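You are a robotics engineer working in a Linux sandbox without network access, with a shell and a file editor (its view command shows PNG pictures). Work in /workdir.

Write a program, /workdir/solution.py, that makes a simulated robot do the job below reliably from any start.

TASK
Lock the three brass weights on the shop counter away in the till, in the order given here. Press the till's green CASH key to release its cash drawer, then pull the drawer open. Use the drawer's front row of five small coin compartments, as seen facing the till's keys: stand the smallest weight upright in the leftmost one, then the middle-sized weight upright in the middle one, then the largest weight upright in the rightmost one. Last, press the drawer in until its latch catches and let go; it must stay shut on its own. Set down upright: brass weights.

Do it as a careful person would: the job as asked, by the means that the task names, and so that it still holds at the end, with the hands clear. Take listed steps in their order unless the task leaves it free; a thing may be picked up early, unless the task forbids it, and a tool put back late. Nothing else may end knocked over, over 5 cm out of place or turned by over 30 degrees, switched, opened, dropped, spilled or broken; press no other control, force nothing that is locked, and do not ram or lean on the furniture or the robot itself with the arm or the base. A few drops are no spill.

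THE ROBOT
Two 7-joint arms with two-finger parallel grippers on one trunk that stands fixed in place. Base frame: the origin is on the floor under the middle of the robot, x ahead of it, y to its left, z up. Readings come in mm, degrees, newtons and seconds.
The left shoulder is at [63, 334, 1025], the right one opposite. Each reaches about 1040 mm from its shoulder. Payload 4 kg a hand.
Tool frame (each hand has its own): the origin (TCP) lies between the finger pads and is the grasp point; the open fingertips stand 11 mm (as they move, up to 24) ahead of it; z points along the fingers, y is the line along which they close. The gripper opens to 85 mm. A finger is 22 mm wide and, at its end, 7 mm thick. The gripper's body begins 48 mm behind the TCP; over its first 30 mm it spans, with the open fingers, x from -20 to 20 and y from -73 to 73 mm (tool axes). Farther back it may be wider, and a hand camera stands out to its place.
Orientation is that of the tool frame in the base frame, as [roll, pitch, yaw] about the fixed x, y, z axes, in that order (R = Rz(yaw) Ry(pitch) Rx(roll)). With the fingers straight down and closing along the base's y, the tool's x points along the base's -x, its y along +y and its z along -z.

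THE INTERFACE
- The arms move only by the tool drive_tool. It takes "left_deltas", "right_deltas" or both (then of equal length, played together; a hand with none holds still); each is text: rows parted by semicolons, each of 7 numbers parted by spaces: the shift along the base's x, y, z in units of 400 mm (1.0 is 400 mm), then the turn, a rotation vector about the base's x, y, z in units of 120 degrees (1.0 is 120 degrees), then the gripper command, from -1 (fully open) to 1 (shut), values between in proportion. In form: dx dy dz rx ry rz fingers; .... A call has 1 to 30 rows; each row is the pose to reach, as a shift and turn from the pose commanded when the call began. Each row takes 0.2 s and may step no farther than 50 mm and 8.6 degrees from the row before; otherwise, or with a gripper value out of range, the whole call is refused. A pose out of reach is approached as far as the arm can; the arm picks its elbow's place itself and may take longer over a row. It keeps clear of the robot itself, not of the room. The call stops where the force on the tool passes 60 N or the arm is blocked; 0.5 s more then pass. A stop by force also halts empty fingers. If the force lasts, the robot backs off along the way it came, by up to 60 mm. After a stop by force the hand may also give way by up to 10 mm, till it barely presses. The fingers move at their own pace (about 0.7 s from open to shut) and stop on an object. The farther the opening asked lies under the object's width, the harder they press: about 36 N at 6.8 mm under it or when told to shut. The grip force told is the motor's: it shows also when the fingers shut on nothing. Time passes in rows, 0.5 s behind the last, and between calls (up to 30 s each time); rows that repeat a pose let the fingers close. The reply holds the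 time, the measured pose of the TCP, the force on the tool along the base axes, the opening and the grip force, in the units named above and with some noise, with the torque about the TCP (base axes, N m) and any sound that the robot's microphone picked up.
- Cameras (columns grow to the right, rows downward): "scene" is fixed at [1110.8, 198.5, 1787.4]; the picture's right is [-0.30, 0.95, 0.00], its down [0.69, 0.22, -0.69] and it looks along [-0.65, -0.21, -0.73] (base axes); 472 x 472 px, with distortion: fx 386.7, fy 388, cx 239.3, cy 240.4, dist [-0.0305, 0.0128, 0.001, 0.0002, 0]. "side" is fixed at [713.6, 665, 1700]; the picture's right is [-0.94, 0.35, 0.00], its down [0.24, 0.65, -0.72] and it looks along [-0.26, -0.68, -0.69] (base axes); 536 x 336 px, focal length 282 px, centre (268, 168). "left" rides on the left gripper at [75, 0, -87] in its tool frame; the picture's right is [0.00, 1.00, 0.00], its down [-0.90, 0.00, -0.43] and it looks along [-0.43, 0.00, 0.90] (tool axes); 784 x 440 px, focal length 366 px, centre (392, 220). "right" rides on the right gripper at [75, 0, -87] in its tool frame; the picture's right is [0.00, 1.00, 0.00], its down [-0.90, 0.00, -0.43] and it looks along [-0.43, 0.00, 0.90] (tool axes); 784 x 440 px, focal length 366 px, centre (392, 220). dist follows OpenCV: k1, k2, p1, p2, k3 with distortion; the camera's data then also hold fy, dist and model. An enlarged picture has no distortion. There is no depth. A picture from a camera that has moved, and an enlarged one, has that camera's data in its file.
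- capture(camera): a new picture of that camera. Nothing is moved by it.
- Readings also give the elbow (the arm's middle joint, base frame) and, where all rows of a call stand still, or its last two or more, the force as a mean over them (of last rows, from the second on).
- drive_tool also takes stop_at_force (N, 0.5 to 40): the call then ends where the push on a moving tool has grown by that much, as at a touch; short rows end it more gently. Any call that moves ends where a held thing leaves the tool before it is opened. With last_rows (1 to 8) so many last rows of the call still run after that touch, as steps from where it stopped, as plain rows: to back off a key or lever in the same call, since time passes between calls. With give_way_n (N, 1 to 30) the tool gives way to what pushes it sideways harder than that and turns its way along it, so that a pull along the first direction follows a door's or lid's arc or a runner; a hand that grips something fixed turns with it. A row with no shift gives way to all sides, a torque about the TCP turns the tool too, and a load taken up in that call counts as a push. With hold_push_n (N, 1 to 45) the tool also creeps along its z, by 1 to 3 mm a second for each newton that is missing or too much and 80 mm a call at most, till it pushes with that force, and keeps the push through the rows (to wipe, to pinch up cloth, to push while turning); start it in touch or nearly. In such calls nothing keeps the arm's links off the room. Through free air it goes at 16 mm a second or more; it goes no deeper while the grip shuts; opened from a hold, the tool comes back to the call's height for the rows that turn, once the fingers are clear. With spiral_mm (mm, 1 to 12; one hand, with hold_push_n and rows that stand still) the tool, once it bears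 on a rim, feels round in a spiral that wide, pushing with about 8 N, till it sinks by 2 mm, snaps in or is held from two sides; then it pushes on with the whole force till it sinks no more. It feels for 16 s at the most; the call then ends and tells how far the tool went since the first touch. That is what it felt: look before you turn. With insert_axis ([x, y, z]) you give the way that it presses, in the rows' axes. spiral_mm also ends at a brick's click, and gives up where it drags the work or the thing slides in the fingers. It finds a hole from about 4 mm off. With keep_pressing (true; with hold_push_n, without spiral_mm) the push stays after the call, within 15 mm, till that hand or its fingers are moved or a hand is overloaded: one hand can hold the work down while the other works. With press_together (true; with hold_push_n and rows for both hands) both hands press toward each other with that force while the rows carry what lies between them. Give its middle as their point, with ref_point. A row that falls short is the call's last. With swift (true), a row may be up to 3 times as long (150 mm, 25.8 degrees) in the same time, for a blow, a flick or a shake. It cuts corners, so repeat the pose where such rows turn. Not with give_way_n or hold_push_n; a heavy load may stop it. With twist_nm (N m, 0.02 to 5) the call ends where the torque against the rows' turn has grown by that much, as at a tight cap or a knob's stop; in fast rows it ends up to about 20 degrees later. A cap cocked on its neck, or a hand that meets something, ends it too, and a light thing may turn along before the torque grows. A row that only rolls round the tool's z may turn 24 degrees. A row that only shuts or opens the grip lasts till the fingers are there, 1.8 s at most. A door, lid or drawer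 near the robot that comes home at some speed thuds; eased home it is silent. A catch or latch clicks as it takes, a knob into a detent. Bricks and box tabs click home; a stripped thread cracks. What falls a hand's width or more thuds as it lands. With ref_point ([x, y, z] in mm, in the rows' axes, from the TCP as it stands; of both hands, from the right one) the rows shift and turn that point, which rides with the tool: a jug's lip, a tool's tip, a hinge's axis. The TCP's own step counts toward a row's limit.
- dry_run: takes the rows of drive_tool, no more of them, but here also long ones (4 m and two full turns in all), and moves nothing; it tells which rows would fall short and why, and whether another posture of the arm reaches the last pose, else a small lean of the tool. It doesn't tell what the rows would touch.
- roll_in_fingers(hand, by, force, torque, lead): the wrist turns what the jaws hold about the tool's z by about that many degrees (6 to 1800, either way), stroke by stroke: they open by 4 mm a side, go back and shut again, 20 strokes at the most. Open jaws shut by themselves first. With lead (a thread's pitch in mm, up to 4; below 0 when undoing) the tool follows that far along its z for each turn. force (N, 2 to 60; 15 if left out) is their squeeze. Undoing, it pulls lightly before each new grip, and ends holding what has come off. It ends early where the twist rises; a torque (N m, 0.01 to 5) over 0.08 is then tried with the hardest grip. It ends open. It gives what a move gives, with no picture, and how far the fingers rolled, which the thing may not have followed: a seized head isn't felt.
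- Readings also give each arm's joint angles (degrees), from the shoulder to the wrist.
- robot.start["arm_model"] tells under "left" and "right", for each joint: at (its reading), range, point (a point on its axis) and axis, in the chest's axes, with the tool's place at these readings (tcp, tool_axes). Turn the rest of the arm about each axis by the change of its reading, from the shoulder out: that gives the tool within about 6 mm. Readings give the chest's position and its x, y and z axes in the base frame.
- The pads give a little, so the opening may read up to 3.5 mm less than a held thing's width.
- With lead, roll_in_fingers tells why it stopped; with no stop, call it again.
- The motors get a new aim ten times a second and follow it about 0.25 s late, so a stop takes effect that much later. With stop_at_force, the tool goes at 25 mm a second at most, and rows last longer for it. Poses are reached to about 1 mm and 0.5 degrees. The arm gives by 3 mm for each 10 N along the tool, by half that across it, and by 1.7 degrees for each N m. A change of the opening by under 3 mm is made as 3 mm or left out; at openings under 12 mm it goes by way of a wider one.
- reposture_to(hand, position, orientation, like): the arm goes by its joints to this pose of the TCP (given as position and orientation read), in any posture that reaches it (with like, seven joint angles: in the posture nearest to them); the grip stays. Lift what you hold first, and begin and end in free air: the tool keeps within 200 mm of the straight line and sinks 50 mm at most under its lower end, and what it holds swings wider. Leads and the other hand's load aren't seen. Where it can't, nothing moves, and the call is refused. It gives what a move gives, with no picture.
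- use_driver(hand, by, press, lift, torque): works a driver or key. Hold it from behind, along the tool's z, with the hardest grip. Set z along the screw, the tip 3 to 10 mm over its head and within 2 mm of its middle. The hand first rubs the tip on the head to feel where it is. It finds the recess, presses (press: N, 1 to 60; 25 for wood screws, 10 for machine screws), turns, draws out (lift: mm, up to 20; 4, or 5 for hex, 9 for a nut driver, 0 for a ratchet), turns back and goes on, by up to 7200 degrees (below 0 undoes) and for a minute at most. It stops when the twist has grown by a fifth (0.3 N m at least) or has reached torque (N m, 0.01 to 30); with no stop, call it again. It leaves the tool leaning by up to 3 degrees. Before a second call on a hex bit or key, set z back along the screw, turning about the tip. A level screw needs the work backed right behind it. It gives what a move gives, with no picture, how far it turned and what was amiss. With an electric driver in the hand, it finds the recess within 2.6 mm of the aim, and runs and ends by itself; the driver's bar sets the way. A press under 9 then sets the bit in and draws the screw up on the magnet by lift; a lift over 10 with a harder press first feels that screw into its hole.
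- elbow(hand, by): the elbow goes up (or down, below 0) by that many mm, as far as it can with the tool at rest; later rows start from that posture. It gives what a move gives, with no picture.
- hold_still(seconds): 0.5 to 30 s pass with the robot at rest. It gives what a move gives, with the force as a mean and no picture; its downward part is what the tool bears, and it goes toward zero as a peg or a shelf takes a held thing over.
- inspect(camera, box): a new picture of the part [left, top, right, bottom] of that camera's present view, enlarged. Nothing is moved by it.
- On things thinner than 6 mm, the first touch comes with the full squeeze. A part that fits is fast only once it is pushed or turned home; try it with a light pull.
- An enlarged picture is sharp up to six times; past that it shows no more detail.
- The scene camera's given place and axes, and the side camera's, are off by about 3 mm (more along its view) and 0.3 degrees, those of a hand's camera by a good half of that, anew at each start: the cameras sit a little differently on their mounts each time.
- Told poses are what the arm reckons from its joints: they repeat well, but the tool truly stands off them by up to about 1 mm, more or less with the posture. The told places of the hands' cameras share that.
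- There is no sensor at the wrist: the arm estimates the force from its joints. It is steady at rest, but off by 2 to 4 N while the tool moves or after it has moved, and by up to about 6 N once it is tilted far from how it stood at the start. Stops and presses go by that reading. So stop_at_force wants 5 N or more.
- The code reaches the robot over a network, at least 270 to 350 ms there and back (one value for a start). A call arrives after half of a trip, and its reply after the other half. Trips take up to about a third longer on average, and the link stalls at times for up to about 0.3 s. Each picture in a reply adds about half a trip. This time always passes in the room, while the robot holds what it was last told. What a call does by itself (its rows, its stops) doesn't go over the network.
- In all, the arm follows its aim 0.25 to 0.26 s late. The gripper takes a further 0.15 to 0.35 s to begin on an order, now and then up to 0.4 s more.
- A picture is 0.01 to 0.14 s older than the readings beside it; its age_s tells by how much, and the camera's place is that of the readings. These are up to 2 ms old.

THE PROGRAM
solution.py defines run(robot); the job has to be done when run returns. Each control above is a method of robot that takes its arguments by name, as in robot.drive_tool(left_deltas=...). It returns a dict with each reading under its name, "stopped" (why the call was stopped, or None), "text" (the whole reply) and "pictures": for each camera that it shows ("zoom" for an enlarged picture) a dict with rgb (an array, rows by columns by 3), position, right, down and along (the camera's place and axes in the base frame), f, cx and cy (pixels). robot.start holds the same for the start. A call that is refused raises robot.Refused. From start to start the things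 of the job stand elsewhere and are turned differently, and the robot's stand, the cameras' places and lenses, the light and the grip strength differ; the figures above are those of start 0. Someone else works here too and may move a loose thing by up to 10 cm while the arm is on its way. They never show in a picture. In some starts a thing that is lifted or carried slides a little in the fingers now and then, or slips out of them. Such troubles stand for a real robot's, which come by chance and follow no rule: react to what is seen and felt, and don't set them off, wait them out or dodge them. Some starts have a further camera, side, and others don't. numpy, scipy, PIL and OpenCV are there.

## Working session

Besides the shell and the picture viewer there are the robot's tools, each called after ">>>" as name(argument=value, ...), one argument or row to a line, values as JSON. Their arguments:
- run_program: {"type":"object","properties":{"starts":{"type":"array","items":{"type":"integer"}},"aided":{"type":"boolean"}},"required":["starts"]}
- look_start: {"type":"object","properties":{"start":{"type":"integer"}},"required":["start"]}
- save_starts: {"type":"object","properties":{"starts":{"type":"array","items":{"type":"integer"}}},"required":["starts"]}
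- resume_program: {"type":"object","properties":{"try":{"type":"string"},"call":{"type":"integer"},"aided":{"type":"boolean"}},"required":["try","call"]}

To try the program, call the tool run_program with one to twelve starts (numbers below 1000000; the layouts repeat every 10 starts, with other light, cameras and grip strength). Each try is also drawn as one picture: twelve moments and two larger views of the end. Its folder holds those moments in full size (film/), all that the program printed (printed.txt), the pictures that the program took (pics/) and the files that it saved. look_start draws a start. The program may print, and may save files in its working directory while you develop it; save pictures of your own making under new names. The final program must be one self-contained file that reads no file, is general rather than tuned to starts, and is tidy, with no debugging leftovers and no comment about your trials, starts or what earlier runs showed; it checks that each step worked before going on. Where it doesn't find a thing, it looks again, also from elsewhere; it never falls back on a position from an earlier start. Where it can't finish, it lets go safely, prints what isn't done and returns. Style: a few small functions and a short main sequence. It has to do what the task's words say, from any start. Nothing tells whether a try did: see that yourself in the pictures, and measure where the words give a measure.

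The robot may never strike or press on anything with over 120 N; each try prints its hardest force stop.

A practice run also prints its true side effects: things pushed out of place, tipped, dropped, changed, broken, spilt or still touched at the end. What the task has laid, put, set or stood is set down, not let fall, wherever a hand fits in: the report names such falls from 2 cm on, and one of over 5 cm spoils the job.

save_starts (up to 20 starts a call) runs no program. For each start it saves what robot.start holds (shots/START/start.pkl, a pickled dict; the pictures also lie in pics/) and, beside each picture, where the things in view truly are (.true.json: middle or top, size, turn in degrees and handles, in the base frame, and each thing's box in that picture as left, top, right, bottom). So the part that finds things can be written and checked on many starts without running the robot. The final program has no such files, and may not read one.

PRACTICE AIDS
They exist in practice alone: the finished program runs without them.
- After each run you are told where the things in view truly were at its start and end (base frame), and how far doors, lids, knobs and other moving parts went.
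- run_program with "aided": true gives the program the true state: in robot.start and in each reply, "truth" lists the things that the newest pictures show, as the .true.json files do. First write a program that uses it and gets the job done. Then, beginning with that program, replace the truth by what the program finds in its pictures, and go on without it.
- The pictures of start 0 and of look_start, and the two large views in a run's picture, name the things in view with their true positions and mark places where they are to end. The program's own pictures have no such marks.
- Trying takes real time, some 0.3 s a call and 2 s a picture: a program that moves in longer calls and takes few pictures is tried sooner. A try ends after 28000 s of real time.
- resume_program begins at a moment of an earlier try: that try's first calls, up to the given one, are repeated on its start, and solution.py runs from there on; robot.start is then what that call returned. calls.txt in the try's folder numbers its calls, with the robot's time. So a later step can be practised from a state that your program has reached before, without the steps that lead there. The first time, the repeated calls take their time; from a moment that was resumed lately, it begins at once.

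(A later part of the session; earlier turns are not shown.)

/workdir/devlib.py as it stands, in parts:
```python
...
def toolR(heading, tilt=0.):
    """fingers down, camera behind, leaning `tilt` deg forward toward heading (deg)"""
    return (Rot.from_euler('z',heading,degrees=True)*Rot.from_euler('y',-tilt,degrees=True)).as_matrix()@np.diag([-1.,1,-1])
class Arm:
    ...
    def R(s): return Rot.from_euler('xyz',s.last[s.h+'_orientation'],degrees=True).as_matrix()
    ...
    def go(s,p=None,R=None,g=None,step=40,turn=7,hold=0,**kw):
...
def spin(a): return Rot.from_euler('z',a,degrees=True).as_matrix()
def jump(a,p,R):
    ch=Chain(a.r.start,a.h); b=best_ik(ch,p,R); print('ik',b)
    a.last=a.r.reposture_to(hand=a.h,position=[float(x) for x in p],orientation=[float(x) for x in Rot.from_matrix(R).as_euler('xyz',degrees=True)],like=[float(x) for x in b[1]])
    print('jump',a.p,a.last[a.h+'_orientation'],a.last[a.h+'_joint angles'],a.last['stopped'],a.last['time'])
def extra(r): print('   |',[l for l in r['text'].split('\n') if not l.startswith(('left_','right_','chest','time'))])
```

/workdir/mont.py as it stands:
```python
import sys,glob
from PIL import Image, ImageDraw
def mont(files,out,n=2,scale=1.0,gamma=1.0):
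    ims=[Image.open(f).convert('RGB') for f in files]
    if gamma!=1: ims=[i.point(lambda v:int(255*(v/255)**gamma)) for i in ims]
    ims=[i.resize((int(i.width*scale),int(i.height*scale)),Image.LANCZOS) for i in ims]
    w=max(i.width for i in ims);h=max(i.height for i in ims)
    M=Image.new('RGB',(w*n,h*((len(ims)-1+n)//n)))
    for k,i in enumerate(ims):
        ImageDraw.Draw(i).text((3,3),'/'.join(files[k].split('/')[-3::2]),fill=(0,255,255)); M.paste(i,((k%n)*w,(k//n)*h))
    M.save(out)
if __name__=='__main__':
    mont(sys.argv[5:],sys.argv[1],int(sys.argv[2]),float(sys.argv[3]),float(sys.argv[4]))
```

>>> run_program(
  starts=[0],
  aided=true,
)

```text
start 0: the program ran to its end; ended at 28 s after 16 calls; force stops 0; side effects: none; picture: runs/003_start0/film.png
truly, at the start (base frame, mm): till cash key middle [667.0, -289.0, 1034.0], slid to -0.0 (shut 0.0, open 2.0); till cash drawer middle [715.0, -170.0, 916.0], slid to 0.0 (shut 0.0, open 300.0); small brass weight middle [670.0, 69.0, 897.0], turned 90.0 degrees; left till coin slot top [632.0, -45.0, 903.0], turned -90.0 degrees; middle brass weight middle [650.0, 359.0, 902.0], turned 90.0 degrees; large brass weight middle [650.0, 269.0, 910.0], turned 90.0 degrees; right till coin slot top [632.0, -295.0, 903.0], turned -90.0 degrees
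truly, at the end (base frame, mm): till cash key middle [667.0, -289.0, 1034.0], slid to -0.0 (shut 0.0, open 2.0); till cash drawer middle [715.0, -170.0, 916.0], slid to 0.0 (shut 0.0, open 300.0); small brass weight middle [670.0, 69.0, 897.0], turned 90.0 degrees; middle brass weight middle [650.0, 359.0, 902.0], turned 90.0 degrees; large brass weight middle [650.0, 269.0, 910.0], turned 90.0 degrees; till one key middle [690.0, -145.0, 1041.0], slid to -0.0 (shut 0.0, open 2.0); till five key middle [713.0, -169.0, 1048.0], slid to -0.0 (shut 0.0, open 2.0); rubber stamp middle [640.0, 169.0, 919.0], turned 90.0 degrees; till void key middle [736.0, -289.0, 1056.0], slid to -0.0 (shut 0.0, open 2.0); shop counter fourth drawer middle [741.0, -3.0, 750.0], slid to 0.0 (shut 0.0, open 340.0); tongs middle [814.0, 184.0, 895.0], turned 180.0 degrees
truly, parts that move: till cash key slides from 0 (shut) to 2 (open) mm: -0 at the start, -0 to 1.5 on the way, -0 at the end; till cash drawer slides from 0 (shut) to 300 (open) mm: 0 at the start, 0 to 0 on the way, 0 at the end; till one key slides from 0 (shut) to 2 (open) mm: -0 at the start, -0 to -0 on the way, -0 at the end; till five key slides from 0 (shut) to 2 (open) mm: -0 at the start, -0 to -0 on the way, -0 at the end; till void key slides from 0 (shut) to 2 (open) mm: -0 at the start, -0 to -0 on the way, -0 at the end; shop counter fourth drawer slides from 0 (shut) to 340 (open) mm: 0 at the start, 0 to 0 on the way, 0 at the end
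ik (np.float64(52.30206772295098), [np.float64(-30.8), np.float64(32.9), np.float64(-64.7), np.float64(92.7), np.float64(-19.9), np.float64(50.3), np.float64(76.4)])
jump [ 480.1   20.3 1100.3] [-179.8, -50.1, -90.2] [-31.0, 33.2, -65.1, 92.7, -19.7, 50.2, 76.4] None 4.3
go left [480 -20 960] -> [478.9 -20.7 960.1] [-180.0, -59.6, -85.1] F [-3.7, 3.2, 2.8] gap 85.0 0.0 q [-28.6, 55.6, -68.0, 111.5, -21.2, 14.5, 91.3] stop None [] t 6.0
ik (np.float64(30.481956183338724), [np.float64(11.5), np.float64(24.0), np.float64(-1.1), np.float64(52.4), np.float64(4.2), np.float64(86.5), np.float64(-12.1)])
jump [ 618.8 -228.4 1187.6] [179.9, -17.5, 0.0] [11.4, 24.1, -1.5, 52.4, 4.5, 86.5, -12.3] None 13.8
go right [ 654.6 -289.  1073.5] -> [ 653.6 -289.6 1073.8] [-180.0, -17.7, 0.0] F [-1.1, -0.9, -1.6] gap 0.0 26.4 q [3.7, 26.6, -1.3, 69.3, 2.2, 66.4, -5.3] stop None [] t 17.0
go right [ 657.6 -289.  1064. ] -> [ 658.4 -289.1 1063.8] [179.9, -17.3, 0.0] F [0.0, 1.7, -0.8] gap 0.0 26.8 q [3.8, 27.8, -1.2, 69.1, 2.3, 65.9, -5.4] stop None [] t 18.9
go right [ 663.6 -289.  1044.9] -> [ 660.7 -288.6 1057.1] [179.9, -17.3, 0.0] F [-1.6, 0.5, 2.9] gap 0.0 25.2 q [3.9, 28.3, -1.2, 69.6, 2.4, 64.9, -5.5] stop stopped in row 6 (right hand): the force on the tool changed by as much as was asked; the commanded pose now lies on the row's line, as far along as the tool got [] t 20.9
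   | ["right joints allow a turn about the tool's z of: [200.0, -210.0]", 'heard: click', "stopped in row 6 (right hand): the force on the tool changed by as much as was asked; the commanded pose now lies on the row's line, as far along as the tool got"]
   | []
[-0.6, 0.6, 3.1] [660.7, -288.6, 1057.2]
[{'name': 'till cash key', 'centre': [668.0, -289.0, 1032.0], 'handles': [[667.0, -289.0, 1034.0]], 'moves': 'slides', 'axis': [0.3, 0.0, -0.95], 'now': 1.5, 'shut_open': [0.0, 2.0]}, {'name': 'till cash drawer', 'centre': [715.0, -170.0, 916.0], 'handles': [[546.0, -170.0, 936.0]], 'moves': 'slides', 'axis': [-1.0, 0.0, 0.0], 'now': 0.0, 'shut_open': [0.0, 300.0]}]
go right [ 630.5 -289.  1149.8] -> [ 629.8 -289.7 1149.1] [-179.6, -17.7, -0.1] F [-1.5, 1.3, -1.9] gap 84.7 0.0 q [3.6, 23.1, -1.4, 61.1, 1.7, 78.2, -4.9] stop None [] t 24.9
   | ["right joints allow a turn about the tool's z of: [180.0, -200.0]"]
go right [ 480 -170 1120] -> [ 479.8 -169.4 1119.4] [179.7, -10.2, 0.0] F [-0.4, 1.3, -0.8] gap 84.7 0.0 q [19.3, 11.9, -5.8, 80.4, 5.8, 78.6, -25.5] stop None [] t 27.3
```

```bash
cd /workdir; ls runs/003_start0/pics | grep png | tr '\n' ' '; python3 mont.py my/a.png 2 1 0.7 $(ls runs/003_start0/pics/*.png | grep -v 000_ | sed -n '1,4p;6,7p')
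```

```text
000_left.png 000_right.png 000_scene.png 000_side.png 004_left.png 005_zoom.png 008_right.png 010_right.png 015_left.png 018_left.png 020_right.png 
```

View /workdir/my/a.png

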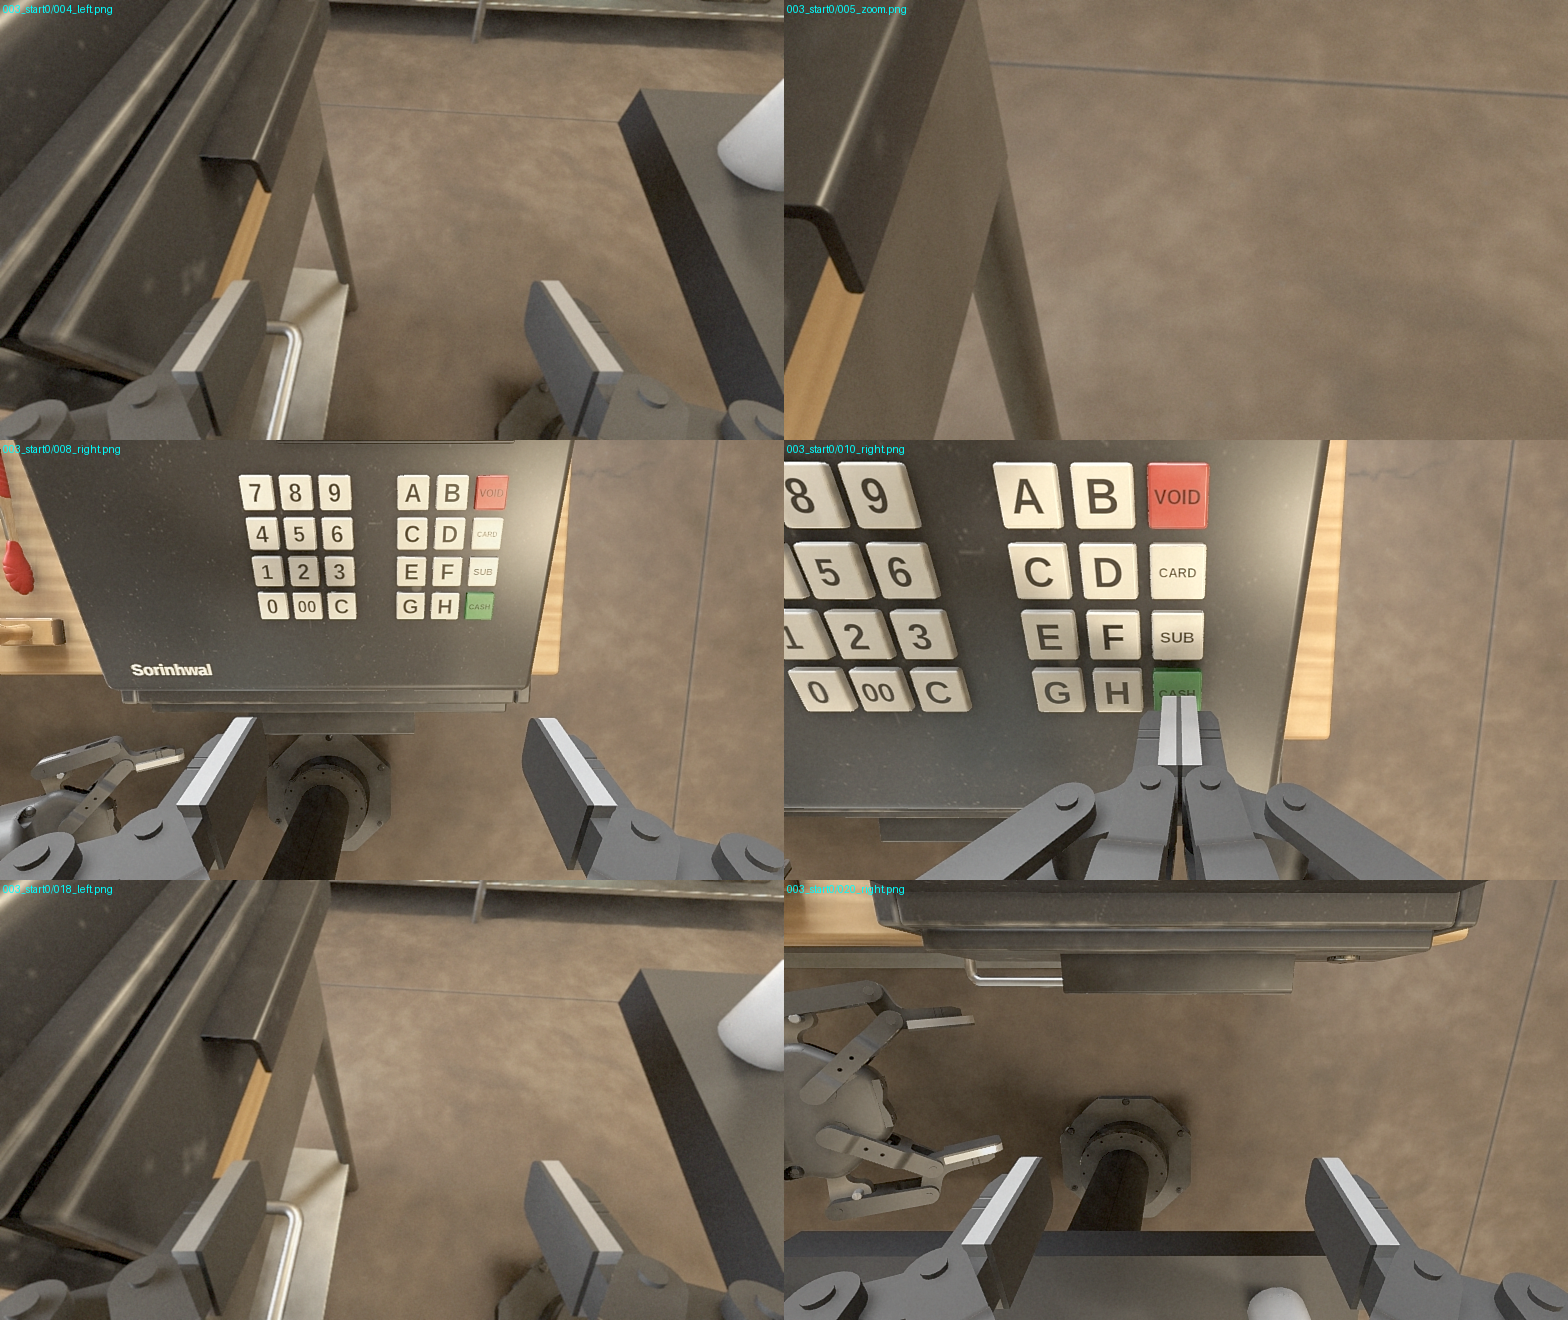

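```bash
cd /workdir; cat > geo.py <<'E'
import json,numpy as np,cv2
from PIL import Image
def load(f):
    d=json.load(open(f.replace('.png','.json')))
    d={k:(np.array(v) if isinstance(v,list) else v) for k,v in d.items()}
    d['rgb']=np.array(Image.open(f).convert('RGB'));return d
def ray(c,u,v):
    r=c['along']+c['right']*(u-c['cx'])/c['f']+c['down']*(v-c['cy'])/c.get('fy',c['f']);return r/np.linalg.norm(r)
def hit(c,u,v,ax,val):
    r=ray(c,u,v);return c['position']+r*(val-c['position'][ax])/r[ax]
def tri(*obs):
    A=np.zeros((3,3));b=np.zeros(3)
    for c,u,v in obs:
        r=ray(c,u,v);M=np.eye(3)-np.outer(r,r);A+=M;b+=M@c['position']
    return np.linalg.solve(A,b)
def proj(c,P):
    d=np.asarray(P,float)-c['position'];z=d@c['along']
    return np.stack([c['cx']+c['f']*(d@c['right'])/z,c['cy']+c.get('fy',c['f'])*(d@c['down'])/z],-1)
E
python3 - <<'E'
from geo import *
np.set_printoptions(precision=1,suppress=True)
a=load('runs/003_start0/pics/004_left.png');b=load('runs/003_start0/pics/020_right.png');k=load('runs/003_start0/pics/008_right.png');f=load('runs/002_start0/pics/002_right.png');g=load('runs/002_start0/pics/007_right.png')
p=tri((a,257,157),(b,278,111),(k,266,294));print('lip outer left',p)
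print('lip outer right',hit(b,508,111,2,p[2]))
for n,uv in dict(root=(202,157),corner=(256,158),bot=(271,191),bot2=(266,191)).items(): print(n,hit(a,*uv,1,p[1]))
print('drawer face top left',tri((a,22,335),(b,140,66)), tri((b,140,66),(f,682,143)), tri((b,646,68),(f,321,140)))
print('housing front top corner R',tri((b,692,42),(f,301,160)),tri((k,529,260),(f,301,160)))
print('housing front top corner L',tri((b,94,42),(f,708,160)),tri((k,121,260),(f,708,160)))
print('upper body front L',tri((k,105,243),(f,712,193)),' R',tri((k,530,246),(f,314,195)))
print('counter corner',tri((k,558,233),(f,260,141),(g,119,225)))
print('0 key',tri((k,273,166),(f,539,276)),'cash',tri((k,479,166),(f,367,276)),'void',tri((k,491,52),(f,368,356)))
print('display',[hit(f,*uv,2,1062) for uv in[(392,397),(478,397),(392,420),(478,420)]])
E
```

```text
lip outer left [543.9 -95.6 947.7]
lip outer right [ 544.3 -251.9  947.7]
root [574.7 -95.6 943.5]
corner [548.2 -95.6 945.2]
bot [547.9 -95.6 920.8]
bot2 [550.7 -95.6 920.5]
drawer face top left [573.7  -6.1 969.4] [569.5 -16.2 979.6] [ 568.7 -328.2  972.9]
housing front top corner R [ 581.9 -344.1  986.5] [ 583.9 -346.9  981.2]
housing front top corner L [579.2  -4.9 998.2] [584.2  10.3 980.6]
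upper body front L [ 604.8    1.4 1006.7]  R [ 603.5 -332.2 1015.8]
counter corner [ 591.  -416.9  878.7]
0 key [ 665.2 -145.6 1039.8] cash [ 665.1 -287.4 1039.8] void [ 733.1 -287.5 1060.6]
display [array([ 781.9, -266.3, 1062. ]), array([ 782.1, -187.8, 1062. ]), array([ 813.6, -266.3, 1062. ]), array([ 813.8, -184.6, 1062. ])]
```

```bash
cd /workdir; cp devlib.py solution.py; cat >> solution.py <<'E'
def dr(robot,cam='scene'):
    r=robot.capture(camera=cam);print([(t['name'],t.get('now'),t.get('top')) for t in r['truth'] if 'drawer' in t['name'] or 'slot' in t['name']])
def run(robot):
    L=Arm(robot,'left');R=Arm(robot,'right')
    L.go([440,200,1150])
    Rk=toolR(0,20)@spin(180); ax=Rk[:,2]; tip=np.array([556,-170,946.])
    R.go(tip-ax*24+[0,0,25],Rk,g=1,hold=5);dr(robot,'right')
    r=R.go(tip-ax*24-[0,0,10],Rk,step=5,stop_at_force=8);extra(r)
    for k in range(3):
        r=R.go(R.p-[20,0,0],Rk,step=4,hold_push_n=12);extra(r);dr(robot,'right')
    r=R.go(R.p-[140,0,0],Rk,step=10,hold_push_n=12);extra(r);dr(robot,'right')
    R.go(R.p+[0,0,150],g=-1)
    R.go([420,-170,1100],toolR(0,20)@spin(180));dr(robot,'right')
    R.go([440,-100,1040],toolR(0,40)@spin(180));dr(robot,'right')
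    R.go([400,-400,1200],toolR(0,0)@spin(180))
    L.last=R.last
    L.go([420,0,1030],toolR(-90,60)@spin(180));dr(robot,'left');dr(robot)
E
```

```text
(no output)
```

>>> resume_program(
  try="003_start0",
  call=16,
  aided=true,
)

```text
start 0: the program ran to its end; ended at 58 s after 21 calls; force stops 0; side effects: none; picture: runs/004_start0/film.png
truly, at the start (base frame, mm): till cash key middle [667.0, -289.0, 1034.0], slid to -0.0 (shut 0.0, open 2.0); till cash drawer middle [715.0, -170.0, 916.0], slid to 0.0 (shut 0.0, open 300.0); small brass weight middle [670.0, 69.0, 897.0], turned 90.0 degrees; left till coin slot top [632.0, -45.0, 903.0], turned -90.0 degrees; middle brass weight middle [650.0, 359.0, 902.0], turned 90.0 degrees; large brass weight middle [650.0, 269.0, 910.0], turned 90.0 degrees; right till coin slot top [632.0, -295.0, 903.0], turned -90.0 degrees
truly, at the end (base frame, mm): till cash key middle [667.0, -289.0, 1034.0], slid to -0.0 (shut 0.0, open 2.0); till cash drawer middle [715.0, -170.0, 916.0], slid to 0.5 (shut 0.0, open 300.0); small brass weight middle [670.0, 69.0, 897.0], turned 90.0 degrees; middle brass weight middle [650.0, 359.0, 902.0], turned 90.0 degrees; large brass weight middle [650.0, 269.0, 910.0], turned 90.0 degrees; rubber stamp middle [640.0, 169.0, 919.0], turned 90.0 degrees; till one key middle [690.0, -145.0, 1041.0], slid to -0.0 (shut 0.0, open 2.0); till five key middle [713.0, -169.0, 1048.0], slid to -0.0 (shut 0.0, open 2.0); till void key middle [736.0, -289.0, 1056.0], slid to -0.0 (shut 0.0, open 2.0); shop counter fourth drawer middle [741.0, -3.0, 750.0], slid to 0.0 (shut 0.0, open 340.0)
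truly, parts that move: till cash key slides from 0 (shut) to 2 (open) mm: -0 at the start, -0 to 1.5 on the way, -0 at the end; till cash drawer slides from 0 (shut) to 300 (open) mm: 0 at the start, 0 to 0.5 on the way, 0.5 at the end; till one key slides from 0 (shut) to 2 (open) mm: -0 at the start, -0 to -0 on the way, -0 at the end; till five key slides from 0 (shut) to 2 (open) mm: -0 at the start, -0 to -0 on the way, -0 at the end; till void key slides from 0 (shut) to 2 (open) mm: -0 at the start, -0 to -0 on the way, -0 at the end; shop counter fourth drawer slides from 0 (shut) to 340 (open) mm: 0 at the start, 0 to 0 on the way, 0 at the end
3.7, 18.3, -1.7, 111.3, 16.4, 33.2, -37.7] stop None [] t 41.8
   | ["right joints allow a turn about the tool's z of: [210.0, -260.0]"]
[('till cash drawer', 0.5, None), ('left till coin slot', None, [632.0, -45.0, 903.0]), ('right till coin slot', None, [632.0, -295.0, 903.0]), ('shop counter fourth drawer', 0.0, None)]
go right [ 363.8 -170.2  933. ] -> [ 387.  -170.4  871. ] [-179.9, -20.1, 0.0] F [0.2, 0.4, -0.8] gap 0.0 28.4 q [43.4, 15.1, 9.5, 134.0, 31.6, 16.8, -63.8] stop None [] t 45.9
   | ["right joints allow a turn about the tool's z of: [220.0, -280.0]"]
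[('till cash drawer', 0.5, None), ('left till coin slot', None, [632.0, -45.0, 903.0]), ('right till coin slot', None, [632.0, -295.0, 903.0]), ('shop counter fourth drawer', 0.0, None)]
go right [ 387.  -170.4 1021. ] -> [ 386.7 -170.4 1020.7] [-179.7, -20.3, -0.1] F [0.3, 0.9, -1.4] gap 85.0 0.1 q [37.3, -2.0, 1.7, 117.2, 15.2, 48.8, -44.0] stop None [] t 48.1
go right [ 420 -170 1100] -> [ 420.  -170.4 1100.5] [179.8, -19.7, 0.0] F [-0.3, 0.8, -1.5] gap 85.0 0.2 q [35.4, -1.2, 3.5, 101.0, 11.8, 63.9, -35.7] stop None [] t 49.6
[('till cash drawer', 0.5, None), ('left till coin slot', None, [632.0, -45.0, 903.0]), ('right till coin slot', None, [632.0, -295.0, 903.0])]
go right [ 440 -100 1040] -> [ 439.8  -98.5 1039.5] [179.8, -40.1, -0.2] F [-0.8, 2.2, -0.9] gap 85.0 0.1 q [45.6, 4.2, -6.8, 118.2, 50.1, 42.7, -86.1] stop None [] t 51.9
[('till cash drawer', 0.5, None), ('left till coin slot', None, [632.0, -45.0, 903.0]), ('third till coin slot', None, [632.0, -170.0, 903.0]), ('right till coin slot', None, [632.0, -295.0, 903.0]), ('shop counter fourth drawer', 0.0, None)]
go right [ 400 -400 1200] -> [ 400.4 -399.8 1199.6] [-179.5, -0.1, 0.2] F [-1.3, 2.1, -2.2] gap 85.0 0.0 q [23.5, 5.6, 41.6, 73.5, -4.3, 102.3, 17.3] stop None [] t 55.3
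go left [ 420    0 1030] -> [ 420.     0.  1029.6] [179.9, -59.9, -90.1] F [-0.5, 2.1, 1.0] gap 85.0 0.0 q [-37.5, 46.3, -76.1, 114.6, -23.6, 24.9, 88.7] stop None [] t 57.3
[('till cash drawer', 0.5, None), ('left till coin slot', None, [632.0, -45.0, 903.0]), ('third till coin slot', None, [632.0, -170.0, 903.0]), ('right till coin slot', None, [632.0, -295.0, 903.0]), ('shop counter fourth drawer', 0.0, None)]
[('till cash drawer', 0.5, None), ('left till coin slot', None, [632.0, -45.0, 903.0]), ('third till coin slot', None, [632.0, -170.0, 903.0]), ('right till coin slot', None, [632.0, -295.0, 903.0]), ('shop counter fourth drawer', 0.0, None)]
```

```bash
cd /workdir; head -16 runs/004_start0/printed.txt | cut -c1-330
```

```text
go left [ 440  200 1150] -> [ 439.3  199.5 1150. ] [-179.8, -59.4, -85.0] F [-2.3, 2.0, 0.3] gap 85.0 0.1 q [-72.5, 38.4, -86.0, 99.7, -21.6, 62.9, 85.8] stop None [] t 30.2
go right [ 547.8 -170.   993.6] -> [ 547.5 -170.1  993.9] [-179.8, -19.8, 0.2] F [-1.2, 0.3, -1.5] gap 0.0 28.9 q [19.5, 18.5, -3.8, 97.8, 12.0, 45.9, -29.7] stop None [] t 32.9
[('till cash drawer', 0.0, None), ('left till coin slot', None, [632.0, -45.0, 903.0]), ('right till coin slot', None, [632.0, -295.0, 903.0]), ('shop counter fourth drawer', 0.0, None)]
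go right [ 547.8 -170.   958.6] -> [ 547.7 -169.5  978.2] [-179.8, -19.8, 0.2] F [-0.3, -0.1, -1.3] gap 0.0 29.2 q [19.8, 19.6, -3.5, 99.4, 12.5, 43.3, -30.5] stop stopped in row 6 (right hand): the force on the tool changed by as much as was asked; the commanded pose now lies on the row's line, as far along as the tool got [] t
   | ["right joints allow a turn about the tool's z of: [210.0, -250.0]", "stopped in row 6 (right hand): the force on the tool changed by as much as was asked; the commanded pose now lies on the row's line, as far along as the tool got"]
go right [ 527.7 -169.5  978.2] -> [ 536.4 -169.3  974.7] [180.0, -21.1, -0.3] F [2.6, 0.9, 12.8] gap 0.0 26.1 q [21.6, 18.0, -2.6, 102.9, 14.4, 40.6, -33.7] stop None [] t 37.2
   | ["right joints allow a turn about the tool's z of: [210.0, -250.0]"]
[('till cash drawer', 0.5, None), ('left till coin slot', None, [632.0, -45.0, 903.0]), ('right till coin slot', None, [632.0, -295.0, 903.0]), ('shop counter fourth drawer', 0.0, None)]
go right [ 516.4 -169.3  974.7] -> [ 514.9 -169.6  958.7] [179.7, -19.0, 0.2] F [-0.3, 1.5, -1.1] gap 0.0 28.5 q [22.0, 17.8, -3.0, 106.0, 14.1, 39.8, -34.2] stop None [] t 39.5
   | ["right joints allow a turn about the tool's z of: [210.0, -250.0]"]
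[('till cash drawer', 0.5, None), ('left till coin slot', None, [632.0, -45.0, 903.0]), ('right till coin slot', None, [632.0, -295.0, 903.0]), ('shop counter fourth drawer', 0.0, None)]
go right [ 494.9 -169.6  958.7] -> [ 503.8 -170.2  933. ] [-179.9, -20.0, 0.0] F [0.2, 1.3, -0.7] gap 0.0 28.8 q [23.7, 18.3, -1.7, 111.3, 16.4, 33.2, -37.7] stop None [] t 41.8
   | ["right joints allow a turn about the tool's z of: [210.0, -260.0]"]
[('till cash drawer', 0.5, None), ('left till coin slot', None, [632.0, -45.0, 903.0]), ('right till coin slot', None, [632.0, -295.0, 903.0]), ('shop counter fourth drawer', 0.0, None)]
go right [ 363.8 -170.2  933. ] -> [ 387.  -170.4  871. ] [-179.9, -20.1, 0.0] F [0.2, 0.4, -0.8] gap 0.0 28.4 q [43.4, 15.1, 9.5, 134.0, 31.6, 16.8, -63.8] stop None [] t 45.9
   | ["right joints allow a turn about the tool's z of: [220.0, -280.0]"]
```

```bash
cd /workdir; cp devlib.py solution.py; cat >> solution.py <<'E'
def dr(robot,cam='scene'):
    r=robot.capture(camera=cam);print([(t['name'],t.get('now'),t.get('top')) for t in r['truth'] if 'cash drawer' in t['name']])
def run(robot):
    L=Arm(robot,'left');R=Arm(robot,'right')
    R.go([400,-500,1200]); L.last=R.last
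    Rk=toolR(-45,80)@spin(-90); ax=Rk[:,2]; P=np.array([544,-130,936.])
    L.go([440,0,1020])
    jump(L,P-ax*90+[0,0,30],Rk)
    L.go(P-ax*60,Rk,g=-0.4,hold=2);dr(robot,'left')
    r=L.go(P,Rk,step=10,stop_at_force=8);extra(r)
    r=L.go(P,Rk,g=1,hold=6);extra(r);dr(robot,'left')
    for k in range(3):
        r=L.go(P-[4*k+4,0,0],Rk,step=2,hold=3);extra(r);dr(robot,'left')
    r=L.go(P-[200,0,0],Rk,step=15,hold=3);extra(r);dr(robot,'left')
    L.go(g=-0.4,hold=4)
    L.go(L.p-ax*60);L.go(L.p+[0,120,100]);dr(robot)
    R.last=L.last
    R.go([400,-170,1130],toolR(0,15)@spin(180));dr(robot,'right')
    R.go([400,-250,1050],toolR(0,0)@spin(180));dr(robot,'right')
    R.go([400,-170,1030],toolR(0,40)@spin(180));dr(robot,'right')
E
```

```text
(no output)
```

>>> resume_program(
  try="003_start0",
  call=16,
  aided=true,
)

```text
start 0: the program ran to its end; ended at 73 s after 26 calls; force stops 0; side effects: till drawer is still touched; picture: runs/005_start0/film.png
truly, at the start (base frame, mm): till cash key middle [667.0, -289.0, 1034.0], slid to -0.0 (shut 0.0, open 2.0); till cash drawer middle [715.0, -170.0, 916.0], slid to 0.0 (shut 0.0, open 300.0); small brass weight middle [670.0, 69.0, 897.0], turned 90.0 degrees; left till coin slot top [632.0, -45.0, 903.0], turned -90.0 degrees; middle brass weight middle [650.0, 359.0, 902.0], turned 90.0 degrees; large brass weight middle [650.0, 269.0, 910.0], turned 90.0 degrees; right till coin slot top [632.0, -295.0, 903.0], turned -90.0 degrees
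truly, at the end (base frame, mm): till cash key middle [667.0, -289.0, 1034.0], slid to -0.0 (shut 0.0, open 2.0); till cash drawer middle [494.0, -170.0, 916.0], slid to 221.2 (shut 0.0, open 300.0); small brass weight middle [670.0, 69.0, 897.0], turned 90.0 degrees; left till coin slot top [411.0, -45.0, 903.0], turned -90.0 degrees; middle brass weight middle [650.0, 359.0, 902.0], turned 90.0 degrees; third till coin slot top [411.0, -170.0, 903.0], turned -90.0 degrees; large brass weight middle [650.0, 269.0, 910.0], turned 90.0 degrees; right till coin slot top [411.0, -295.0, 903.0], turned -90.0 degrees; till one key middle [690.0, -145.0, 1041.0], slid to -0.0 (shut 0.0, open 2.0); till five key middle [713.0, -169.0, 1048.0], slid to -0.0 (shut 0.0, open 2.0); till void key middle [736.0, -289.0, 1056.0], slid to -0.0 (shut 0.0, open 2.0); rubber stamp middle [640.0, 169.0, 919.0], turned 90.0 degrees
truly, parts that move: till cash key slides from 0 (shut) to 2 (open) mm: -0 at the start, -0 to -0 on the way, -0 at the end; till cash drawer slides from 0 (shut) to 300 (open) mm: 0 at the start, 0 to 221.5 on the way, 221.2 at the end; till one key slides from 0 (shut) to 2 (open) mm: -0 at the start, -0 to -0 on the way, -0 at the end; till five key slides from 0 (shut) to 2 (open) mm: -0 at the start, -0 to -0 on the way, -0 at the end; till void key slides from 0 (shut) to 2 (open) mm: -0 at the start, -0 to -0 on the way, -0 at the end; shop counter fourth drawer slides from 0 (shut) to 340 (open) mm: 0 at the start, 0 to 0 on the way, 0 at the end
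.6, -74.1, 101.7] stop None [] t 45.2
   | ["left joints allow a turn about the tool's z of: [210.0, -360.0]"]
[('till cash drawer', -0.0, None)]
go left [ 540. -130.  936.] -> [ 543.8 -129.9  941.5] [-99.1, 0.0, -135.0] F [-0.4, 3.0, 9.5] gap 28.7 35.5 q [31.0, 50.5, -15.3, 122.4, 2.3, -72.2, 101.5] stop None [] t 48.0
   | ["left joints allow a turn about the tool's z of: [210.0, -360.0]"]
[('till cash drawer', 0.0, None)]
go left [ 536. -130.  936.] -> [ 540.  -130.1  941.5] [-99.3, 0.1, -134.7] F [4.3, 2.7, 15.8] gap 28.7 36.1 q [30.9, 50.5, -16.4, 122.9, 1.0, -72.5, 102.8] stop None [] t 50.9
   | ["left joints allow a turn about the tool's z of: [210.0, -360.0]"]
[('till cash drawer', 3.7, None)]
go left [ 532. -130.  936.] -> [ 531.  -129.8  941.8] [-99.7, -0.1, -134.5] F [1.8, 4.6, 19.3] gap 28.7 36.4 q [31.8, 50.0, -16.7, 124.1, -0.5, -73.0, 102.9] stop None [] t 53.8
   | ["left joints allow a turn about the tool's z of: [210.0, -360.0]"]
[('till cash drawer', 12.8, None)]
go left [ 344. -130.  936.] -> [ 344.1 -130.1  941.6] [-99.0, -0.3, -134.1] F [1.8, 8.4, 37.9] gap 28.3 36.2 q [55.9, 54.0, -25.8, 141.6, -29.7, -101.9, 101.6] stop None [] t 58.3
   | ["left joints allow a turn about the tool's z of: [100.0, -320.0]"]
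[('till cash drawer', 199.4, None)]
go left [ 344.1 -130.1  941.6] -> [ 339.7 -130.5  924.8] [-102.2, 0.0, -135.1] F [-2.7, 3.3, 15.9] gap 62.6 8.5 q [55.4, 54.0, -25.9, 141.7, -28.9, -98.7, 102.4] stop None [] t 61.0
go left [297.9 -88.7 935.2] -> [ 320.6 -119.7  925.8] [-103.0, 0.0, -136.1] F [-2.7, -6.3, 12.1] gap 61.6 6.0 q [46.5, 61.2, -43.2, 144.6, -29.3, -109.2, 114.6] stop None [] t 62.5
go left [3.2060e+02 3.0000e-01 1.0258e+03] -> [ 320.8 -115.8  926. ] [-103.2, 0.2, -136.0] F [-3.7, -3.8, 8.8] gap 61.2 5.0 q [38.3, 71.1, -57.6, 144.9, -25.2, -117.5, 130.2] stop None [] t 64.5
[('till cash drawer', 221.4, None)]
go right [ 400 -170 1130] -> [ 400.1 -169.2 1130.1] [179.8, -14.8, 0.0] F [-0.6, 1.0, -0.4] gap 84.7 0.0 q [13.5, -0.4, -17.7, 93.3, 7.9, 74.6, -32.6] stop None [] t 67.8
[('till cash drawer', 221.3, None)]
go right [ 400 -250 1050] -> [ 399.8 -251.6 1050.2] [-179.8, 0.0, 0.0] F [-0.9, 1.3, -1.7] gap 84.7 0.1 q [4.3, 6.6, -9.4, 98.9, 0.9, 74.6, -13.9] stop None [] t 69.8
[('till cash drawer', 221.3, None)]
go right [ 400 -170 1030] -> [ 399.8 -169.3 1030. ] [-179.9, -39.9, 0.2] F [-0.8, 0.9, 0.8] gap 84.7 0.1 q [-0.5, -7.8, -42.1, 129.3, 41.0, 32.1, -73.1] stop None [] t 72.6
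[('till cash drawer', 221.2, None)]
```

```bash
cd /workdir; head -22 runs/005_start0/printed.txt | cut -c1-260; ls runs/005_start0/pics | grep png | tr '\n' ' '
```

```text
go right [ 400 -500 1200] -> [ 399.9 -500.1 1200.5] [179.9, -10.2, 0.0] F [-0.5, 0.9, -0.5] gap 84.7 0.0 q [-13.7, 2.8, 18.7, 76.3, -6.2, 92.4, 31.5] stop None [] t 30.6
go left [ 440    0 1020] -> [4.3950e+02 1.0000e-01 1.0202e+03] [-179.8, -59.4, -85.1] F [-2.4, 0.5, 1.9] gap 85.0 0.0 q [-36.9, 46.3, -75.3, 115.9, -24.0, 18.9, 86.9] stop None [] t 31.8
ik (np.float64(6.309052020934189), [np.float64(26.8), np.float64(41.6), np.float64(-19.4), np.float64(138.7), np.float64(1.2), np.float64(-78.1), np.float64(102.9)])
jump [480.9 -67.1 981.3] [-100.0, -0.1, -135.2] [28.1, 41.3, -17.4, 138.8, 1.7, -78.2, 101.5] None 37.7
go left [502.2 -88.2 946.4] -> [502.6 -88.4 946.6] [-100.0, -0.1, -134.7] F [-2.6, 3.5, -0.1] gap 59.1 0.1 q [29.8, 48.2, -16.2, 133.2, 1.7, -79.7, 102.1] stop None [] t 39.4
[('till cash drawer', 0.0, None)]
go left [ 544. -130.  936.] -> [ 543.8 -130.1  935.8] [-99.9, -0.1, -135.2] F [-4.0, 1.6, 0.0] gap 59.1 0.1 q [30.9, 50.7, -15.4, 122.3, 2.3, -71.3, 101.6] stop None [] t 43.0
   | ["left joints allow a turn about the tool's z of: [210.0, -360.0]"]
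go left [ 544. -130.  936.] -> [ 544.  -130.   941.4] [-98.0, 0.1, -135.0] F [-4.3, 2.4, 2.9] gap 28.7 34.6 q [31.1, 51.4, -15.2, 122.4, 2.6, -74.1, 101.7] stop None [] t 45.2
   | ["left joints allow a turn about the tool's z of: [210.0, -360.0]"]
[('till cash drawer', -0.0, None)]
go left [ 540. -130.  936.] -> [ 543.8 -129.9  941.5] [-99.1, 0.0, -135.0] F [-0.4, 3.0, 9.5] gap 28.7 35.5 q [31.0, 50.5, -15.3, 122.4, 2.3, -72.2, 101.5] stop None [] t 48.0
   | ["left joints allow a turn about the tool's z of: [210.0, -360.0]"]
[('till cash drawer', 0.0, None)]
go left [ 536. -130.  936.] -> [ 540.  -130.1  941.5] [-99.3, 0.1, -134.7] F [4.3, 2.7, 15.8] gap 28.7 36.1 q [30.9, 50.5, -16.4, 122.9, 1.0, -72.5, 102.8] stop None [] t 50.9
   | ["left joints allow a turn about the tool's z of: [210.0, -360.0]"]
[('till cash drawer', 3.7, None)]
go left [ 532. -130.  936.] -> [ 531.  -129.8  941.8] [-99.7, -0.1, -134.5] F [1.8, 4.6, 19.3] gap 28.7 36.4 q [31.8, 50.0, -16.7, 124.1, -0.5, -73.0, 102.9] stop None [] t 53.8
   | ["left joints allow a turn about the tool's z of: [210.0, -360.0]"]
[('till cash drawer', 12.8, None)]
go left [ 344. -130.  936.] -> [ 344.1 -130.1  941.6] [-99.0, -0.3, -134.1] F [1.8, 8.4, 37.9] gap 28.3 36.2 q [55.9, 54.0, -25.8, 141.6, -29.7, -101.9, 101.6] stop None [] t 58.3
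   | ["left joints allow a turn about the tool's z of: [100.0, -320.0]"]
022_right.png 028_left.png 032_left.png 034_left.png 037_left.png 040_left.png 042_left.png 047_scene.png 049_right.png 052_right.png 054_right.png 
```

```bash
cd /workdir; python3 mont.py my/a.png 2 1 0.6 runs/005_start0/pics/0{32_left,47_scene,49_right,52_right,54_right,28_left}.png
```

```text
(no output)
```

View /workdir/my/a.png

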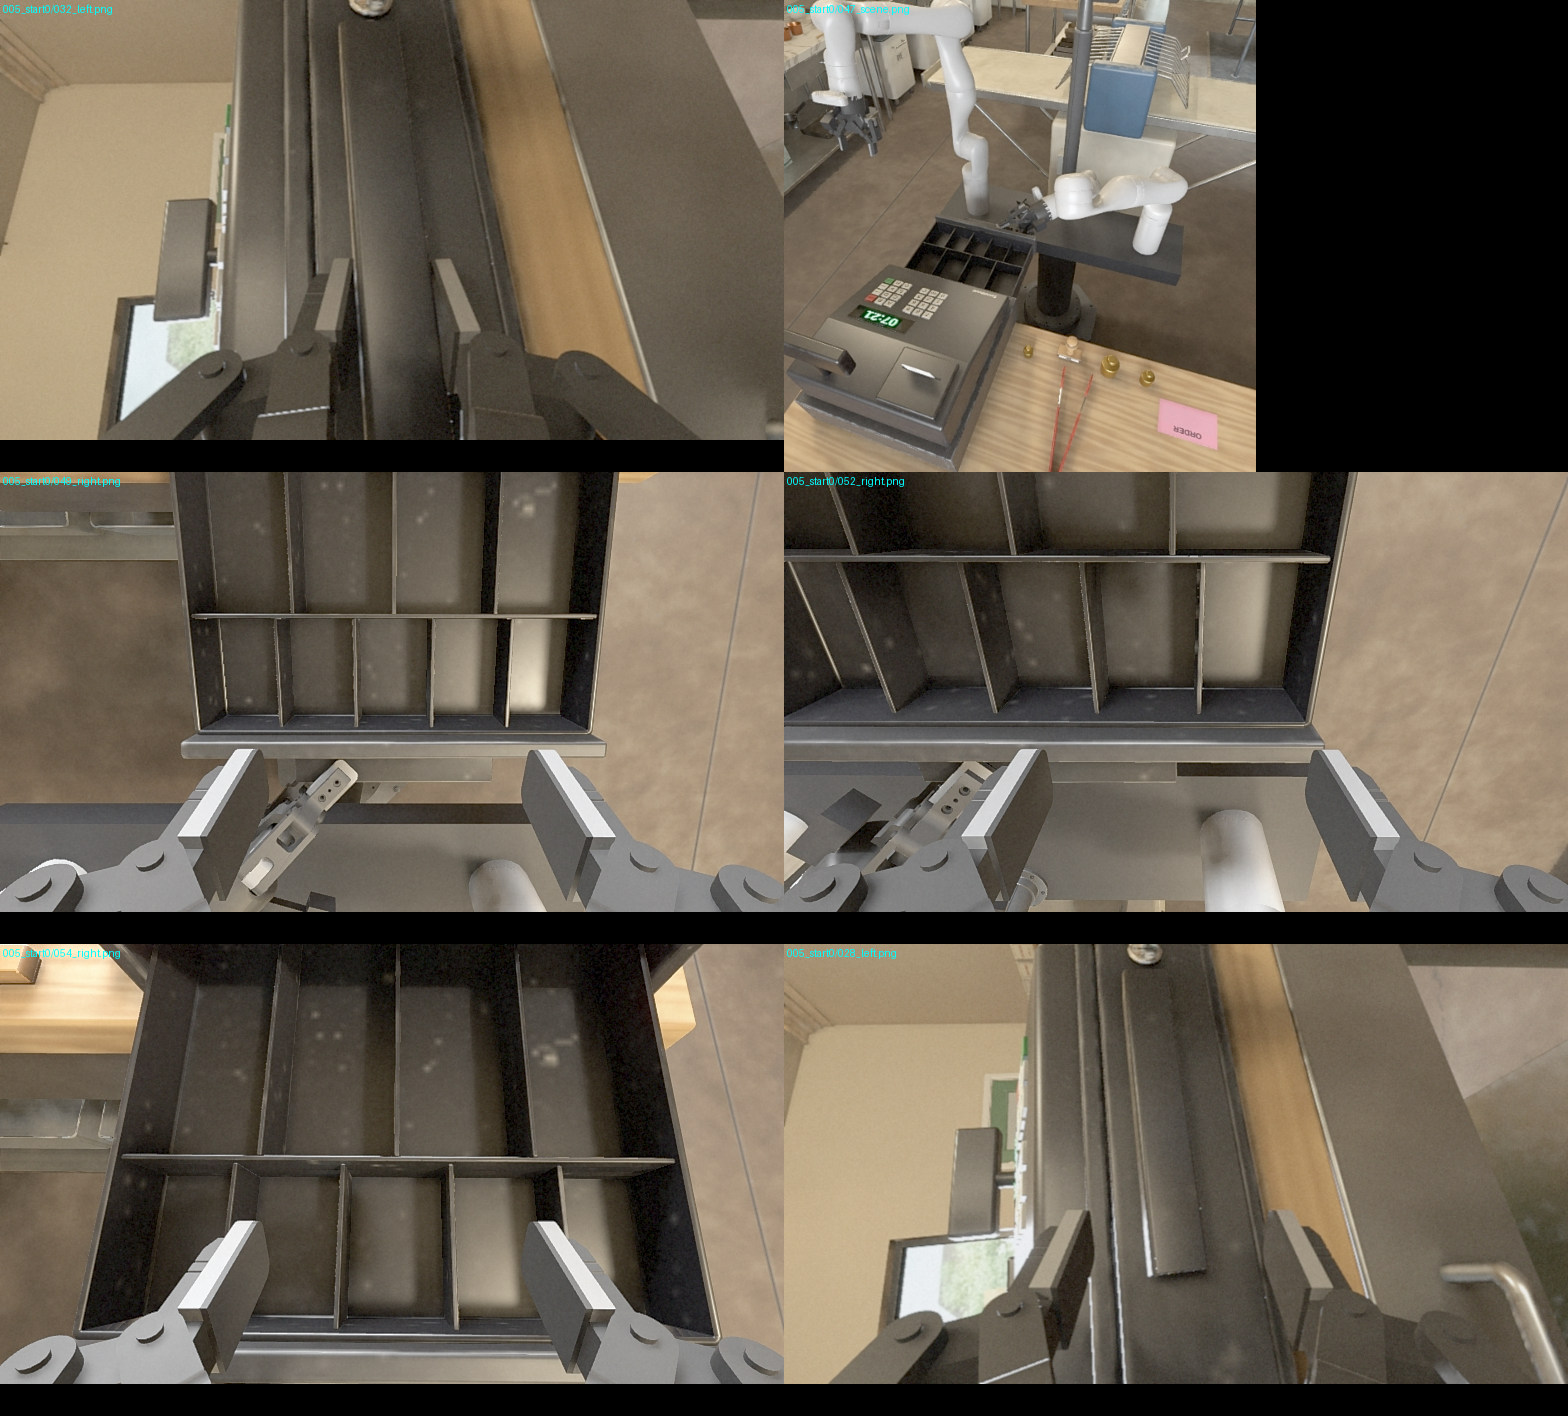

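```bash
cd /workdir; python3 - <<'E'
from geo import *
np.set_printoptions(precision=1,suppress=True)
a,b,c=[load(f'runs/005_start0/pics/0{n}_right.png') for n in(49,52,54)]
def T(n,pa=None,pb=None,pc=None):
    o=[]
    if pa:o.append((a,pa[0],pa[1]-472))
    if pb:o.append((b,pb[0]-784,pb[1]-472))
    if pc:o.append((c,pc[0],pc[1]-944))
    p=tri(*o);print(n,p+[221.3,170,0],[np.round(proj(cc,p)-[u,v],1) for cc,u,v in o])
T('cross wall R end',(597,617),(1329,559),(675,1161))
T('cross wall L end',(192,616),None,(123,1156))
T('div4 back',(511,620),(1203,563),(560,1166))
T('div3 back',(432,620),(1081,563),(451,1165))
T('div2 back',(355,620),(962,562),(343,1165))
T('div1 back',(276,620),(839,561),(234,1164))
T('div3 front',(432,728),(1097,712),(456,1329))
T('div2 front',(357,728),(996,712),(338,1328))
T('tray front R',(591,734),(1309,724),(719,1340))
T('tray front L',(197,733),None,(78,1337))
T('panel R top back',(606,744),(1323,742),None)
T('floor front R',(562,714),(1283,686),None)
T('floor back R',(568,620),(1298,562),None)
print('panel',[hit(a,u,v-472,2,975)+[221.3,170,0] for u,v in[(606,744),(606,757),(181,742),(181,757)]])
print('lip',[hit(a,u,v-472,2,952)+[221.3,170,0] for u,v in[(492,780)]])
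E
```

```text
cross wall R end [ 676.5 -156.3  946.5] [array([-0.7, -0.8]), array([1.3, 1.9]), array([-0.6, -0.4])]
cross wall L end [677.4 155.  945.8] [array([ 0.4, -0.4]), array([-0.8,  0.4])]
div4 back [674.3 -93.6 940.8] [array([ 1.4, -0.7]), array([-0.4,  1.2]), array([-1.5,  0.1])]
div3 back [674.5 -31.2 940.6] [array([ 1. , -0.8]), array([-0.2,  0.8]), array([-1.1,  0.4])]
div2 back [674.6  30.6 938.8] [array([-0.2, -0.9]), array([0.2, 1. ]), array([0.3, 0.3])]
div1 back [674.8  93.3 939.6] [array([-0.9, -1. ]), array([0.7, 1.7]), array([1.1, 0. ])]
div3 front [586.7 -31.6 939.7] [array([-0.6, -1.4]), array([0.7, 1.3]), array([0.2, 0.7])]
div2 front [587.1  30.2 940.7] [array([ 0.1, -1.4]), array([0.9, 1.4]), array([-1.1,  0.5])]
tray front R [ 583.7 -160.   948.2] [array([-0.5, -1.3]), array([0.5, 0.8]), array([0.5, 1.3])]
tray front L [581.9 163.6 940.6] [array([ 0.1, -0.3]), array([-0.4,  0.4])]
panel R top back [ 578.5 -165.6  959.8] [array([-1.2, -0.5]), array([1.3, 0.9])]
floor front R [ 589.2 -155.2  905.7] [array([-0.8, -0.6]), array([0.9, 0.8])]
floor back R [ 673.4 -149.5  916. ] [array([0.4, 0.6]), array([-0.6, -1. ])]
panel [array([ 583.2, -157.3,  975. ]), array([ 573.1, -158.3,  975. ]), array([585.4, 157.2, 975. ]), array([573.7, 158.5, 975. ])]
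lip [array([544.6, -80.9, 952. ])]
```

```bash
cd /workdir; tail -8 runs/005_start0/calls.txt; cp devlib.py solution.py; cat >> solution.py <<'E'
def run(robot):
    L=Arm(robot,'left');R=Arm(robot,'right')
    V=toolR(90,0); o=221.3
    R.go([400,-250,1100],toolR(0,0)@spin(180)); R.go([400,-280,1100],V,g=1,hold=3)
    def touch(name,x,y,z0,z1):
        R.go([x,y,z0+24],V,hold=1); R.go([x,y,z1+24],V,step=2,stop_at_force=6)
        print('TOUCH',name,R.p-[-o,-170,24]); R.go([x,y,z0+24],V)
    touch('panel',577-o,-290,990,955)
    touch('lip',553-o,-235,990,940)
    touch('divider',632-o,-263.7,990,930)
    touch('cross',676-o,-295,990,930)
    touch('side',632-o,-330,990,930)
    touch('housing',590,-295,1030,970) if 0 else None
    R.go([632-o,-295,1014],V); R.go([632-o,-295,915],V,step=3,stop_at_force=6); print('TOUCH floor',R.p-[-o,-170,24])
    R.go([632-o,-295,1100],V)
    R.go([400,-400,1200],V)
    R.go([420,-350,1130],toolR(90,0))
E
python3 - <<'E'
from geo import *
np.set_printoptions(precision=0,suppress=True)
c=load('shots/0/pics/000_scene.png')
for n,uv in dict(post=(283,208),fl=(397,272),fr=(154,219),br=(181,190),bl=(400,225)).items(): print(n,hit(c,*uv,2,896))
print(hit(c,283,130,1,0))
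c=load('shots/9/pics/000_scene.png')
for uv in[(358,237),(400,90),(385,20),(430,40)]:print(hit(c,*uv,1,0))
E
```

```text
35 64.5 s drive_tool
36 64.8 s capture
37 67.8 s drive_tool
38 68.1 s capture
39 69.8 s drive_tool
40 70.2 s capture
41 72.6 s drive_tool
42 73.0 s capture
post [120.  40. 896.]
fl [291. 424. 896.]
fr [ 304. -358.  896.]
br [ 138. -333.  896.]
bl [ 84. 426. 896.]
[  38.    0. 1141.]
[-216.   -0.  615.]
[ -85.    0. 1363.]
[  64.    0. 1563.]
[-126.    0. 1477.]
```

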